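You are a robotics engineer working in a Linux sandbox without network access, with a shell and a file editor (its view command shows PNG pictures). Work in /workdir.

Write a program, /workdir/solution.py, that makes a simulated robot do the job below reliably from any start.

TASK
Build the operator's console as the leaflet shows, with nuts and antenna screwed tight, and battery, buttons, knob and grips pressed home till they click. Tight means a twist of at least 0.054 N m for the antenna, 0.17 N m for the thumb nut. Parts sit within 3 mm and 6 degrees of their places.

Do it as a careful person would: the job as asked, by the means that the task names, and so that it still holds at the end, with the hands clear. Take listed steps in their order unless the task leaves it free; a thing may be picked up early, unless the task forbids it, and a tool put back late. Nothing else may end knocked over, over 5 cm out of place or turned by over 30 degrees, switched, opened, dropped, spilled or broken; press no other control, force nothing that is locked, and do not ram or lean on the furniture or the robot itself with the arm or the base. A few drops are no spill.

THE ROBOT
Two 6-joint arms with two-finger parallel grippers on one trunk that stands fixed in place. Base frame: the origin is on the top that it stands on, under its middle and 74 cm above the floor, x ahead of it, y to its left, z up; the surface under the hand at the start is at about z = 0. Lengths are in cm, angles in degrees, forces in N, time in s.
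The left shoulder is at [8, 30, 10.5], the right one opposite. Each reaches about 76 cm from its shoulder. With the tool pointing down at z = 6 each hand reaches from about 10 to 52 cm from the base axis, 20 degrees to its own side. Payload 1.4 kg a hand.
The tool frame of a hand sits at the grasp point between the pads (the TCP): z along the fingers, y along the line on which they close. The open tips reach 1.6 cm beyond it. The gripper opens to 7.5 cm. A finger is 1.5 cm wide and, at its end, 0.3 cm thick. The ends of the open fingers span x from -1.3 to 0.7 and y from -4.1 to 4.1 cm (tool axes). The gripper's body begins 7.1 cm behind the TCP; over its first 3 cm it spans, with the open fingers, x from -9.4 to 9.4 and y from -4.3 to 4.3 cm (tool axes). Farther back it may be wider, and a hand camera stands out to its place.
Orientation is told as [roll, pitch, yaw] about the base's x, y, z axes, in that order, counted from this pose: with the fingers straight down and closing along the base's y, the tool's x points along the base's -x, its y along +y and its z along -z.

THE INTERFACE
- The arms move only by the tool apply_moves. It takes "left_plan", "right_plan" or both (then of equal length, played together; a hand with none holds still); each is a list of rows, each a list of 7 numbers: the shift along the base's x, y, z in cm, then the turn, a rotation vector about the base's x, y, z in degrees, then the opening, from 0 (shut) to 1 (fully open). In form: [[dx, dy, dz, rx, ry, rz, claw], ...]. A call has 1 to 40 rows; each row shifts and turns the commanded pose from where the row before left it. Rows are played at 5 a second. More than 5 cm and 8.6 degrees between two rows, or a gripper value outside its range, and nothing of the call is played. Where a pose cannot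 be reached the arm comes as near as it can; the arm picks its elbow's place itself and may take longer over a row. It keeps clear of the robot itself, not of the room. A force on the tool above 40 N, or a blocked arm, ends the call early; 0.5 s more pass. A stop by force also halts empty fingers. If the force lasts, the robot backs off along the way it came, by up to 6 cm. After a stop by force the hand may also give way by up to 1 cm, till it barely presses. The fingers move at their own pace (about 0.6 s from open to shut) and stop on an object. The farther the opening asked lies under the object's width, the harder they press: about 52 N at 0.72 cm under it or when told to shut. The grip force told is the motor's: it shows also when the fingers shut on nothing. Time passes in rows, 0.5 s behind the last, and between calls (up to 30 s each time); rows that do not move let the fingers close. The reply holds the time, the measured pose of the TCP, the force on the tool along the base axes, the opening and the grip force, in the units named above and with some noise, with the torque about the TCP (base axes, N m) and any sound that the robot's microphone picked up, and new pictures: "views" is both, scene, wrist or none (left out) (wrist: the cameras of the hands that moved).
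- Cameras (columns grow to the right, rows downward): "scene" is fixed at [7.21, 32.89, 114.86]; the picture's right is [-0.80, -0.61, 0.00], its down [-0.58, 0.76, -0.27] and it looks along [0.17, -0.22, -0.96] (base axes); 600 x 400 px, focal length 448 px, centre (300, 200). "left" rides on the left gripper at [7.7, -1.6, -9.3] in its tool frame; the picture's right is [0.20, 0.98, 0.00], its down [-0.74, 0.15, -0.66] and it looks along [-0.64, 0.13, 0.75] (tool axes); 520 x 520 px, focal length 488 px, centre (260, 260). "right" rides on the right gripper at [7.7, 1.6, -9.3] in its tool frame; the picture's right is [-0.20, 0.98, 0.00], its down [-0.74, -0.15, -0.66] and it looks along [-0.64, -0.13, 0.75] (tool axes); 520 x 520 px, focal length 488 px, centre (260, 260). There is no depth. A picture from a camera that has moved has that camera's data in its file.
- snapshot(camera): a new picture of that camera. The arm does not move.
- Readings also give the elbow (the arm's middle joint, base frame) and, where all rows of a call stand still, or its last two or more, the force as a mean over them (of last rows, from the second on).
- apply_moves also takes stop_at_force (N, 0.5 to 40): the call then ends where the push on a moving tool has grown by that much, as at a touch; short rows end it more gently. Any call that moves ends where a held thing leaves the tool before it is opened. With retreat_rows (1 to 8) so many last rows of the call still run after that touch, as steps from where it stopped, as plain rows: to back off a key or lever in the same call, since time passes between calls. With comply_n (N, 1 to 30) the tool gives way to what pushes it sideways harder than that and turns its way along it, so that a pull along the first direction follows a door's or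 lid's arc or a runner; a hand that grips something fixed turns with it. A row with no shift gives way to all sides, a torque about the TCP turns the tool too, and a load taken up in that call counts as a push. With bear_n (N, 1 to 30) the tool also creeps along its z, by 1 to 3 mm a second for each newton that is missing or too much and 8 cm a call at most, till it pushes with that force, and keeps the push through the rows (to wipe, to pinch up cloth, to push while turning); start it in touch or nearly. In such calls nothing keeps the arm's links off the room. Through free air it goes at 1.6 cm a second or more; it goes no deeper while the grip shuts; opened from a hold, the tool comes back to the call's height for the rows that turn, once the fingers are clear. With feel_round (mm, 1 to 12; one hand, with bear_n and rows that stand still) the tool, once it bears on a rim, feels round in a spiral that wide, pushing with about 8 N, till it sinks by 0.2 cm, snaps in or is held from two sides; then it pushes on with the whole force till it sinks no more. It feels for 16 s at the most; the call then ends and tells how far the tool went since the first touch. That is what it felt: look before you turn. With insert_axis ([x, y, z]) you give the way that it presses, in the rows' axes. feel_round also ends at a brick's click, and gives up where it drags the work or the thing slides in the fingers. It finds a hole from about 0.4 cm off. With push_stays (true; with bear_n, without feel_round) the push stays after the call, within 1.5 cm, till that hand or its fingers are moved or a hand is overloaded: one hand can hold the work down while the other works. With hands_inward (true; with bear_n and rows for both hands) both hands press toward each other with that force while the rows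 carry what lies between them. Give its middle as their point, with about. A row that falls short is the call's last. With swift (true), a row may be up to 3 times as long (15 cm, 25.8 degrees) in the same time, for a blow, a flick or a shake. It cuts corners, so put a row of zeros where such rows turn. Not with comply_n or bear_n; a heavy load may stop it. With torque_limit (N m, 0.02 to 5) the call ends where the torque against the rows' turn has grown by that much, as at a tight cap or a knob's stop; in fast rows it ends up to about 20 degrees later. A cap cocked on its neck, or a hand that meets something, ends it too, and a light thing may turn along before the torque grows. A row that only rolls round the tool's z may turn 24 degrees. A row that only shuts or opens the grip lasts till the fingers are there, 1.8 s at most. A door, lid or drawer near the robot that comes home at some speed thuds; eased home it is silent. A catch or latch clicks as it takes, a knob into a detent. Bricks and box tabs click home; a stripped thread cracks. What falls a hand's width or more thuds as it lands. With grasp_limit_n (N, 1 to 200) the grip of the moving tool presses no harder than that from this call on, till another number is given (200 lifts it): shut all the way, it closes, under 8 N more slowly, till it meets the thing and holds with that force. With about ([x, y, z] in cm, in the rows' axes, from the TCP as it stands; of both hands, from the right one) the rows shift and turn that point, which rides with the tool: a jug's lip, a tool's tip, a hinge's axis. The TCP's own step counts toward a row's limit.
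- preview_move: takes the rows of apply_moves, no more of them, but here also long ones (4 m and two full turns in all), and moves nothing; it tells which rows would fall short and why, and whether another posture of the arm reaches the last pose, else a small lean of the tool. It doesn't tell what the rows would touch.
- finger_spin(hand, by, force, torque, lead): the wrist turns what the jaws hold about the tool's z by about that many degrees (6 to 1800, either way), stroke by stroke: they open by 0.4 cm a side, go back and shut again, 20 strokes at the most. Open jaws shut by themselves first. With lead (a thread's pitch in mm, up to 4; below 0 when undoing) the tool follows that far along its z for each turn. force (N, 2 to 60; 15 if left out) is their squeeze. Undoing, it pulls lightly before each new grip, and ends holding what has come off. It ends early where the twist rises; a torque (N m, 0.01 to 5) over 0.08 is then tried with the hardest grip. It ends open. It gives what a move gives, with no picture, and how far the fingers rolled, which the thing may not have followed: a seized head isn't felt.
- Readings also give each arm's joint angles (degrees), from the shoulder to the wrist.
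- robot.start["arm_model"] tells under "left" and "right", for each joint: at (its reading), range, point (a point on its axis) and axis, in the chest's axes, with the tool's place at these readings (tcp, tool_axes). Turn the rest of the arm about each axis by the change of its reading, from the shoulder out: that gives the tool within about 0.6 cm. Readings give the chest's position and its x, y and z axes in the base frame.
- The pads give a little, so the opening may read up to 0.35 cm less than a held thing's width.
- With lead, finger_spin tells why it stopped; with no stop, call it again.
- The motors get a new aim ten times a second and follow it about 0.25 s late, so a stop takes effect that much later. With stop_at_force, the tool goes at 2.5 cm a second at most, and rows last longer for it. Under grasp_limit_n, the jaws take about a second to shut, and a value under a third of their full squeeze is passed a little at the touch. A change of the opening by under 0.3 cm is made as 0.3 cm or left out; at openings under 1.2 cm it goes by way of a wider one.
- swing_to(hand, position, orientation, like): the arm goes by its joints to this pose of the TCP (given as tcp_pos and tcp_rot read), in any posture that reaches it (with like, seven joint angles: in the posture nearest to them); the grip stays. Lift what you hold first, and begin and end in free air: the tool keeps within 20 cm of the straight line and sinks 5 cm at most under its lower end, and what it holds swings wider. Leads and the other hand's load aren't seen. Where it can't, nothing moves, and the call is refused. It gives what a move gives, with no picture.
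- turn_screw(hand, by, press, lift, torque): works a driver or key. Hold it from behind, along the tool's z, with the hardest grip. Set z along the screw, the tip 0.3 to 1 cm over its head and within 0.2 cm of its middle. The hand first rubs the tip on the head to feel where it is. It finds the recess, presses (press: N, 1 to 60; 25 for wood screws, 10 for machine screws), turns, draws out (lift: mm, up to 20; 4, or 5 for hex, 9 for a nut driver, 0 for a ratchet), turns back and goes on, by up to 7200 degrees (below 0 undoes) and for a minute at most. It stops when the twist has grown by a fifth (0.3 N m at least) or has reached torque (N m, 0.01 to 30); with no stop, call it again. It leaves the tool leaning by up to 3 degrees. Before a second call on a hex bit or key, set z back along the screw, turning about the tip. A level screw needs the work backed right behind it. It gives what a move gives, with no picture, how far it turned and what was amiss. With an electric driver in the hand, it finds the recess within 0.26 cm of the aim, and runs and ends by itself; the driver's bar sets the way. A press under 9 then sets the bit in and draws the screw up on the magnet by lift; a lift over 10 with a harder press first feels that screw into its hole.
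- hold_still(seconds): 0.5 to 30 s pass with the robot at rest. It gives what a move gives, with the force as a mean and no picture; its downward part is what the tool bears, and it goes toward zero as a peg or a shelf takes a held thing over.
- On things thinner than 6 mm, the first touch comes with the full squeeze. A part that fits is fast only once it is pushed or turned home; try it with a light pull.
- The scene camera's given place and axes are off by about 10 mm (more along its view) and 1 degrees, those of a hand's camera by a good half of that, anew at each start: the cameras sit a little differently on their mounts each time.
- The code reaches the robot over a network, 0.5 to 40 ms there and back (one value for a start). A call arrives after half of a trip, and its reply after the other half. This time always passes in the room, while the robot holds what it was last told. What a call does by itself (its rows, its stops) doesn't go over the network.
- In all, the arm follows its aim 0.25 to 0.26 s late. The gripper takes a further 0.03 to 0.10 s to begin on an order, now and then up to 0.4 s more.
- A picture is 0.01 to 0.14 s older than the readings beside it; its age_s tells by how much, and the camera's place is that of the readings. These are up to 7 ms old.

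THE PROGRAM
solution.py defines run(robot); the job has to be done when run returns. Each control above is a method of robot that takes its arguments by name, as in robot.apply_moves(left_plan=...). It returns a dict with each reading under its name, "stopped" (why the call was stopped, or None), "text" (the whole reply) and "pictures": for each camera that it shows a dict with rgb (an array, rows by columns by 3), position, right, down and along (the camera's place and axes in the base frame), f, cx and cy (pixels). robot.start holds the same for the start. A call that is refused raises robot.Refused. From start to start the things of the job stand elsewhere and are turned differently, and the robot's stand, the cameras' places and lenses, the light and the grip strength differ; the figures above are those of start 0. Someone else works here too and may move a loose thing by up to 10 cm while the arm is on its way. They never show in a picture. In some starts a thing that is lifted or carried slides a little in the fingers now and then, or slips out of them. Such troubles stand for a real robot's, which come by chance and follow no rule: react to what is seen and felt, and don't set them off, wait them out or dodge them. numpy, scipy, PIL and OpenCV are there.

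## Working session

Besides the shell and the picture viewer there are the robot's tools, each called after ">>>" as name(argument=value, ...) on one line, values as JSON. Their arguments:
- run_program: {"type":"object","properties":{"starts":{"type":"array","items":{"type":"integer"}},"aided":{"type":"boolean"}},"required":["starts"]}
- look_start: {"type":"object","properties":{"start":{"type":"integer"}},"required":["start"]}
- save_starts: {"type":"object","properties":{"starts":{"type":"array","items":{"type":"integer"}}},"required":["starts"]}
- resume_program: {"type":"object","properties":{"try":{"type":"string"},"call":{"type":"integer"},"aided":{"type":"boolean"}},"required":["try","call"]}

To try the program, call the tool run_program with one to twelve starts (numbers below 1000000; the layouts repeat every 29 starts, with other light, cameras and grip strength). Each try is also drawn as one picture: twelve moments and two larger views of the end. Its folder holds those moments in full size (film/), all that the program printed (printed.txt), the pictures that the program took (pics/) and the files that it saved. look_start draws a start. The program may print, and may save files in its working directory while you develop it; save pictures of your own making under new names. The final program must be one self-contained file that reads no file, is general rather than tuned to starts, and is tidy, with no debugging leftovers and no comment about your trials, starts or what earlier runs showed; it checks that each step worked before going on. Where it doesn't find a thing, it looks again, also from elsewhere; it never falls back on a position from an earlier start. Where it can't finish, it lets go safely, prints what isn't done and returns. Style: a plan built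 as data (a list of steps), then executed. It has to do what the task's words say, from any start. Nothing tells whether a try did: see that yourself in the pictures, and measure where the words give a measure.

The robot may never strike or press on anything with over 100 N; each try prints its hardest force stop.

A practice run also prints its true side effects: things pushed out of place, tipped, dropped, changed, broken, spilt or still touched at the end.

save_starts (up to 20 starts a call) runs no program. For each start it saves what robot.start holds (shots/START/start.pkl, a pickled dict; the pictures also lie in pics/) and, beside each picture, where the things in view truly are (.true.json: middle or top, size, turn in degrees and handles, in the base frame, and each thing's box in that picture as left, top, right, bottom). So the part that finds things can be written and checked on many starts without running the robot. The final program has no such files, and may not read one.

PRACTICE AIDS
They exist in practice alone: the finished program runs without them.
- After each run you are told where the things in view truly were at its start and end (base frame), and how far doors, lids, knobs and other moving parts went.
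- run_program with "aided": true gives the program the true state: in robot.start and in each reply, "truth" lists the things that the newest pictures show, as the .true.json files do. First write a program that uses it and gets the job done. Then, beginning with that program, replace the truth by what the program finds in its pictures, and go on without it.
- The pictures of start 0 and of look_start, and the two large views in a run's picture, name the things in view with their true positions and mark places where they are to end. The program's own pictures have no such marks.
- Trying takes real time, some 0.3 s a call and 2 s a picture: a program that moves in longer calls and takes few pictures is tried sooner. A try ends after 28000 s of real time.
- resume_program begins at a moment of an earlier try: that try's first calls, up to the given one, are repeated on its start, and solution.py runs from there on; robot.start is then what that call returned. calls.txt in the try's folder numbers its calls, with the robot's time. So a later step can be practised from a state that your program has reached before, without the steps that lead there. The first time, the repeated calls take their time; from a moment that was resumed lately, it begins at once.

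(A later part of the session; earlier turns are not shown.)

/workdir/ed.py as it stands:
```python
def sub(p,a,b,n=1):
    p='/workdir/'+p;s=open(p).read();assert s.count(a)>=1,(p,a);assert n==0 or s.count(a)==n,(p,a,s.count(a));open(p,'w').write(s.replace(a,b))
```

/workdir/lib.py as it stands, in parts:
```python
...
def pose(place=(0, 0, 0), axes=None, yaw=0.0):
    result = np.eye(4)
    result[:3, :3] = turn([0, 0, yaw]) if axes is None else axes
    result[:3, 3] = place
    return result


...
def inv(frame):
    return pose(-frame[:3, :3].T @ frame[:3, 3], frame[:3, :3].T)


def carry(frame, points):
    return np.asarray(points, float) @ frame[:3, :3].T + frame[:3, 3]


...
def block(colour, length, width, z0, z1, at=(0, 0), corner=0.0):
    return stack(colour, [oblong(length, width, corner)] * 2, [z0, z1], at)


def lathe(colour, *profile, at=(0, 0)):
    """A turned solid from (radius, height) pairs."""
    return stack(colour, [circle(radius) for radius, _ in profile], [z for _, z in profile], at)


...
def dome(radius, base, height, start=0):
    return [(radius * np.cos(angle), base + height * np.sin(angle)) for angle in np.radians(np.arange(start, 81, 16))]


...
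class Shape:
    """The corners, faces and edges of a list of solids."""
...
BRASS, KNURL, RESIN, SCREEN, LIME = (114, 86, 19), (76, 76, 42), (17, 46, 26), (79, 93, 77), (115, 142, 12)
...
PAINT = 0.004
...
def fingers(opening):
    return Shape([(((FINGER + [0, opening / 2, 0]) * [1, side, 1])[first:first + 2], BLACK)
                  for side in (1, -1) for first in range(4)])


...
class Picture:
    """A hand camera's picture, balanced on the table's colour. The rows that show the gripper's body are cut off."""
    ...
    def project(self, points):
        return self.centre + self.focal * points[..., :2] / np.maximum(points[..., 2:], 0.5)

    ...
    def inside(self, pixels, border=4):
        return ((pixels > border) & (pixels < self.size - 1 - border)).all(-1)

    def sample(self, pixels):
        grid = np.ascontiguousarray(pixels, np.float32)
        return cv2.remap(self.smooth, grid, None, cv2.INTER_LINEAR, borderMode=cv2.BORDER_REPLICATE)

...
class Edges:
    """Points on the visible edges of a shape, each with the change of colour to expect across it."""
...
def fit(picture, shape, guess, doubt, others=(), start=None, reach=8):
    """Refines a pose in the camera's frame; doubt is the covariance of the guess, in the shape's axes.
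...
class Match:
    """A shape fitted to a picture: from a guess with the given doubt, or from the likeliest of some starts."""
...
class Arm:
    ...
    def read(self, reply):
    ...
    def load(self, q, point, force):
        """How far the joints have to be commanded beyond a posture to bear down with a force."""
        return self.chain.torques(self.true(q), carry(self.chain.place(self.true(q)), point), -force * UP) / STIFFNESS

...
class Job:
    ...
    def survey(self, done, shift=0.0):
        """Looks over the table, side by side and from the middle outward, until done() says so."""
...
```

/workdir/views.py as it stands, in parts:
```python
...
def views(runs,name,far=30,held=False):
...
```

```bash
cd /workdir; cat > t73.py <<'E'
import pickle
exec(open('/workdir/lib.py').read())
S=pickle.load(open('tmp/survey.pkl','rb'));views=[]
for run,looks in S.items():
    for x,p in looks:
        b=[t for t in x['things'] if t[0]=='ball in its dish' and t[2]]
        if not b: continue
        p['rgb']=cv2.imdecode(p['png'],1)[:,:,::-1]
        P=Picture(p,list(x['gain']));P.up=x['camera'][2,:3];P.hand=[(fingers(x['opening']),inv(x['mount']))]
        f=inv(x['camera'])@b[0][1]
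        if P.inside(P.project(f[:3,3]),90): views.append((run,P,f))
print(len(views));views=views[::2]
def shape(w,h,c,zc,r,col=(40,42,40)): return Shape([block(col,w,w,0,h,corner=c),lathe(LIME,*dome(r,zc,r,-20))])
D=np.diag(np.square([1,1,.5,1,1,10]));out=[]
sh=shape(10,2.6,1.1,3.9,3.3)
for run,P,f in views:
    m=max((Match(P,sh,f@pose(yaw=y),D,[],[f@pose(yaw=y)]) for y in range(0,90,15)),key=lambda m:m.edges);out.append((P,m.frame))
    # colours of the top and sides
    print(run,round(m.edges,2),round(m.sight.likeness,2),m.step[:3],end=' | ')
D=np.diag(np.square([1,1,.5,1,1,3]))
from scipy.optimize import minimize
def sc(v): return np.mean([fit(P,shape(*v),f,D)[1] for P,f in out])
v=np.array([10,2.6,1.1,3.9,3.3]);print('\n',sc(v))
for rep in range(2):
  for i,d in enumerate([.15,.3,.25,.25,.07]):
    c=[v+np.eye(5)[i]*d*k for k in (-2,-1,0,1,2)];s=[sc(u) for u in c];v=c[int(np.argmax(s))];print(i,np.array(s),v)
tiles=[]
for P,f in out[:12]:
    sh=shape(*v);f=fit(P,sh,f,D)[0];im=(255*np.clip(P.smooth[:,:,::-1]/200,0,1)**0.7).astype(np.uint8)
    for px in Edges(P,sh,f,most=120).pixels: x,y=np.round(px).astype(int);im[y,x]=(255,0,255)
    c=P.project(carry(f,[0,0,2]));tiles.append(cv2.getRectSubPix(im,(260,260),tuple(map(float,c))))
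cv2.imwrite('tmp/s.png',np.vstack([np.hstack(tiles[i:i+6]) for i in (0,6)]))
P,f=out[0];print([P.sample(P.project(carry(f,np.array([[[4,4,2.6],[-4,4,2.6],[-4,-4,2.6],[4,-4,2.6]]])))).mean((0,1)).round() for P,f in out[:8]])
E
NOTES=/dev/null python t73.py
```

```text
16
035_start13 0.57 0.56 [-0.16 -0.01  0.23] | 035_start15 0.61 0.63 [-0.06  0.08  0.22] | 036_start11 0.71 0.56 [-0.14  0.14  0.04] | 036_start26 0.76 0.55 [ 0.48 -0.32  1.06] | 036_start7 0.6 0.63 [-0.37  0.3   0.09] | 037_start20 0.59 0.55 [ 0.08 -0.33  0.11] | 037_start26 0.64 0.6 [ 0.09  0.09 -0.15] | 037_start4 0.57 0.6 [-0.05  0.06 -0.1 ] | 
 0.6360073542269687
0 [0.69 0.66 0.64 0.62 0.57] [9.7 2.6 1.1 3.9 3.3]
1 [0.66 0.69 0.69 0.66 0.6 ] [9.7 2.6 1.1 3.9 3.3]
2 [0.68 0.68 0.69 0.68 0.66] [9.7 2.6 1.1 3.9 3.3]
3 [0.66 0.68 0.69 0.7  0.68] [9.7  2.6  1.1  4.15 3.3 ]
4 [0.66 0.7  0.7  0.69 0.68] [9.7  2.6  1.1  4.15 3.3 ]
0 [0.73 0.68 0.7  0.67 0.66] [9.4  2.6  1.1  4.15 3.3 ]
1 [0.63 0.69 0.73 0.73 0.7 ] [9.4  2.6  1.1  4.15 3.3 ]
2 [0.67 0.69 0.73 0.69 0.67] [9.4  2.6  1.1  4.15 3.3 ]
3 [0.71 0.75 0.73 0.71 0.64] [9.4 2.6 1.1 3.9 3.3]
4 [0.68 0.69 0.75 0.66 0.61] [9.4 2.6 1.1 3.9 3.3]Traceback (most recent call last):
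  File "/workdir/t73.py", line 32, in <module>
    cv2.imwrite('tmp/s.png',np.vstack([np.hstack(tiles[i:i+6]) for i in (0,6)]))
                            ~~~~~~~~~^^^^^^^^^^^^^^^^^^^^^^^^^^^^^^^^^^^^^^^^^^
    return _nx.concatenate(arrs, 0, dtype=dtype, casting=casting)
           ~~~~~~~~~~~~~~~^^^^^^^^^^^^^^^^^^^^^^^^^^^^^^^^^^^^^^^
ValueError: all the input array dimensions except for the concatenation axis must match exactly, but along dimension 1, the array at index 0 has size 1560 and the array at index 1 has size 520
```

View /workdir/tmp/s.png

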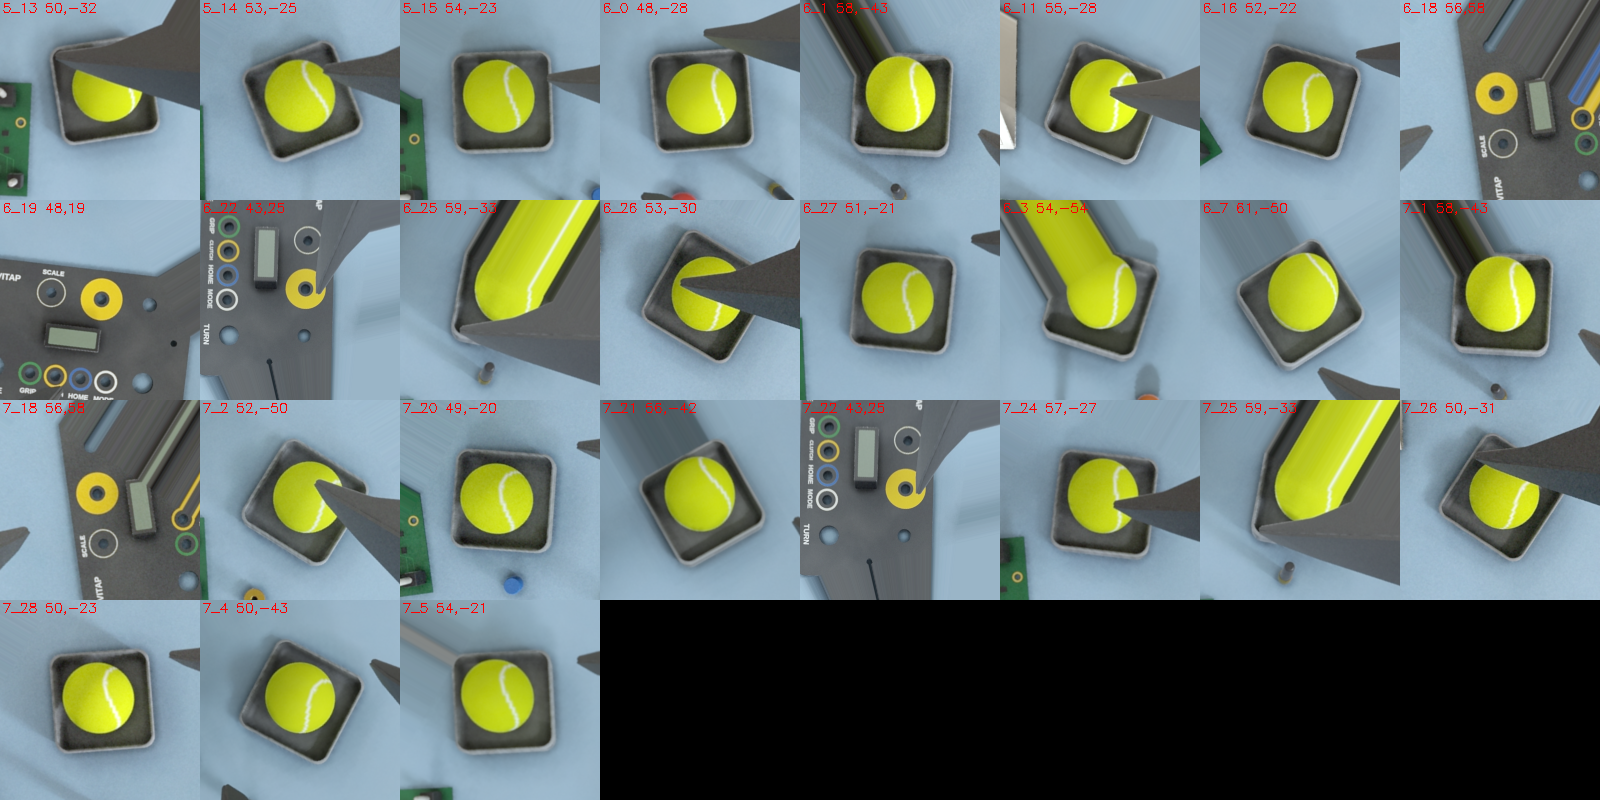

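```bash
cd /workdir; python - <<'E'
from ed import sub
sub('t73.py',"def shape(w,h,c,zc,r,col=(40,42,40)): return Shape([block(col,w,w,0,h,corner=c),lathe(LIME,*dome(r,zc,r,-20))])","def shape(w,h,c,zc,r,wi=9.4,g=70,d=30): return Shape([block((g,g+3,g+3),w,w,0,h,corner=c),block((d,d+2,d-2),wi,wi,h,h+PAINT,corner=c-.3),lathe(LIME,*dome(r,zc,r,-20))])")
sub('t73.py',"v=np.array([10,2.6,1.1,3.9,3.3])","v=np.array([10,2.6,1.2,3.9,3.3,9.3,70,30])")
sub('t73.py',"[.15,.3,.25,.25,.07]","[.1,.2,.2,.15,.05,.1,10,5]")
sub('t73.py',"np.eye(5)[i]","np.eye(8)[i]")
sub('t73.py',"for i in (0,6)]","for i in (0,2)]")
E
NOTES=/dev/null python t73.py | tail -11
```

```text
6 [0.75 0.78 0.81 0.82 0.82] [ 9.8   2.4   1.2   3.9   3.25  9.3  90.   30.  ]
7 [0.82 0.82 0.82 0.83 0.83] [ 9.8   2.4   1.2   3.9   3.25  9.3  90.   35.  ]
0 [0.75 0.78 0.83 0.78 0.7 ] [ 9.8   2.4   1.2   3.9   3.25  9.3  90.   35.  ]
1 [0.78 0.82 0.83 0.81 0.74] [ 9.8   2.4   1.2   3.9   3.25  9.3  90.   35.  ]
2 [0.78 0.78 0.83 0.83 0.78] [ 9.8   2.4   1.4   3.9   3.25  9.3  90.   35.  ]
3 [0.8  0.83 0.83 0.82 0.8 ] [ 9.8   2.4   1.4   3.9   3.25  9.3  90.   35.  ]
4 [0.71 0.79 0.83 0.75 0.68] [ 9.8   2.4   1.4   3.9   3.25  9.3  90.   35.  ]
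5 [0.59 0.74 0.83 0.79 0.66] [ 9.8   2.4   1.4   3.9   3.25  9.3  90.   35.  ]
6 [0.82 0.83 0.83 0.83 0.83] [ 9.8   2.4   1.4   3.9   3.25  9.3  90.   35.  ]
7 [0.83 0.83 0.83 0.83 0.83] [ 9.8   2.4   1.4   3.9   3.25  9.3  90.   35.  ]
[array([19., 18., 17.], dtype=float32), array([14., 15., 14.], dtype=float32), array([19., 20., 18.], dtype=float32), array([24., 24., 24.], dtype=float32), array([17., 19., 17.], dtype=float32), array([13., 15., 14.], dtype=float32), array([23., 26., 27.], dtype=float32), array([19., 21., 21.], dtype=float32)]
```

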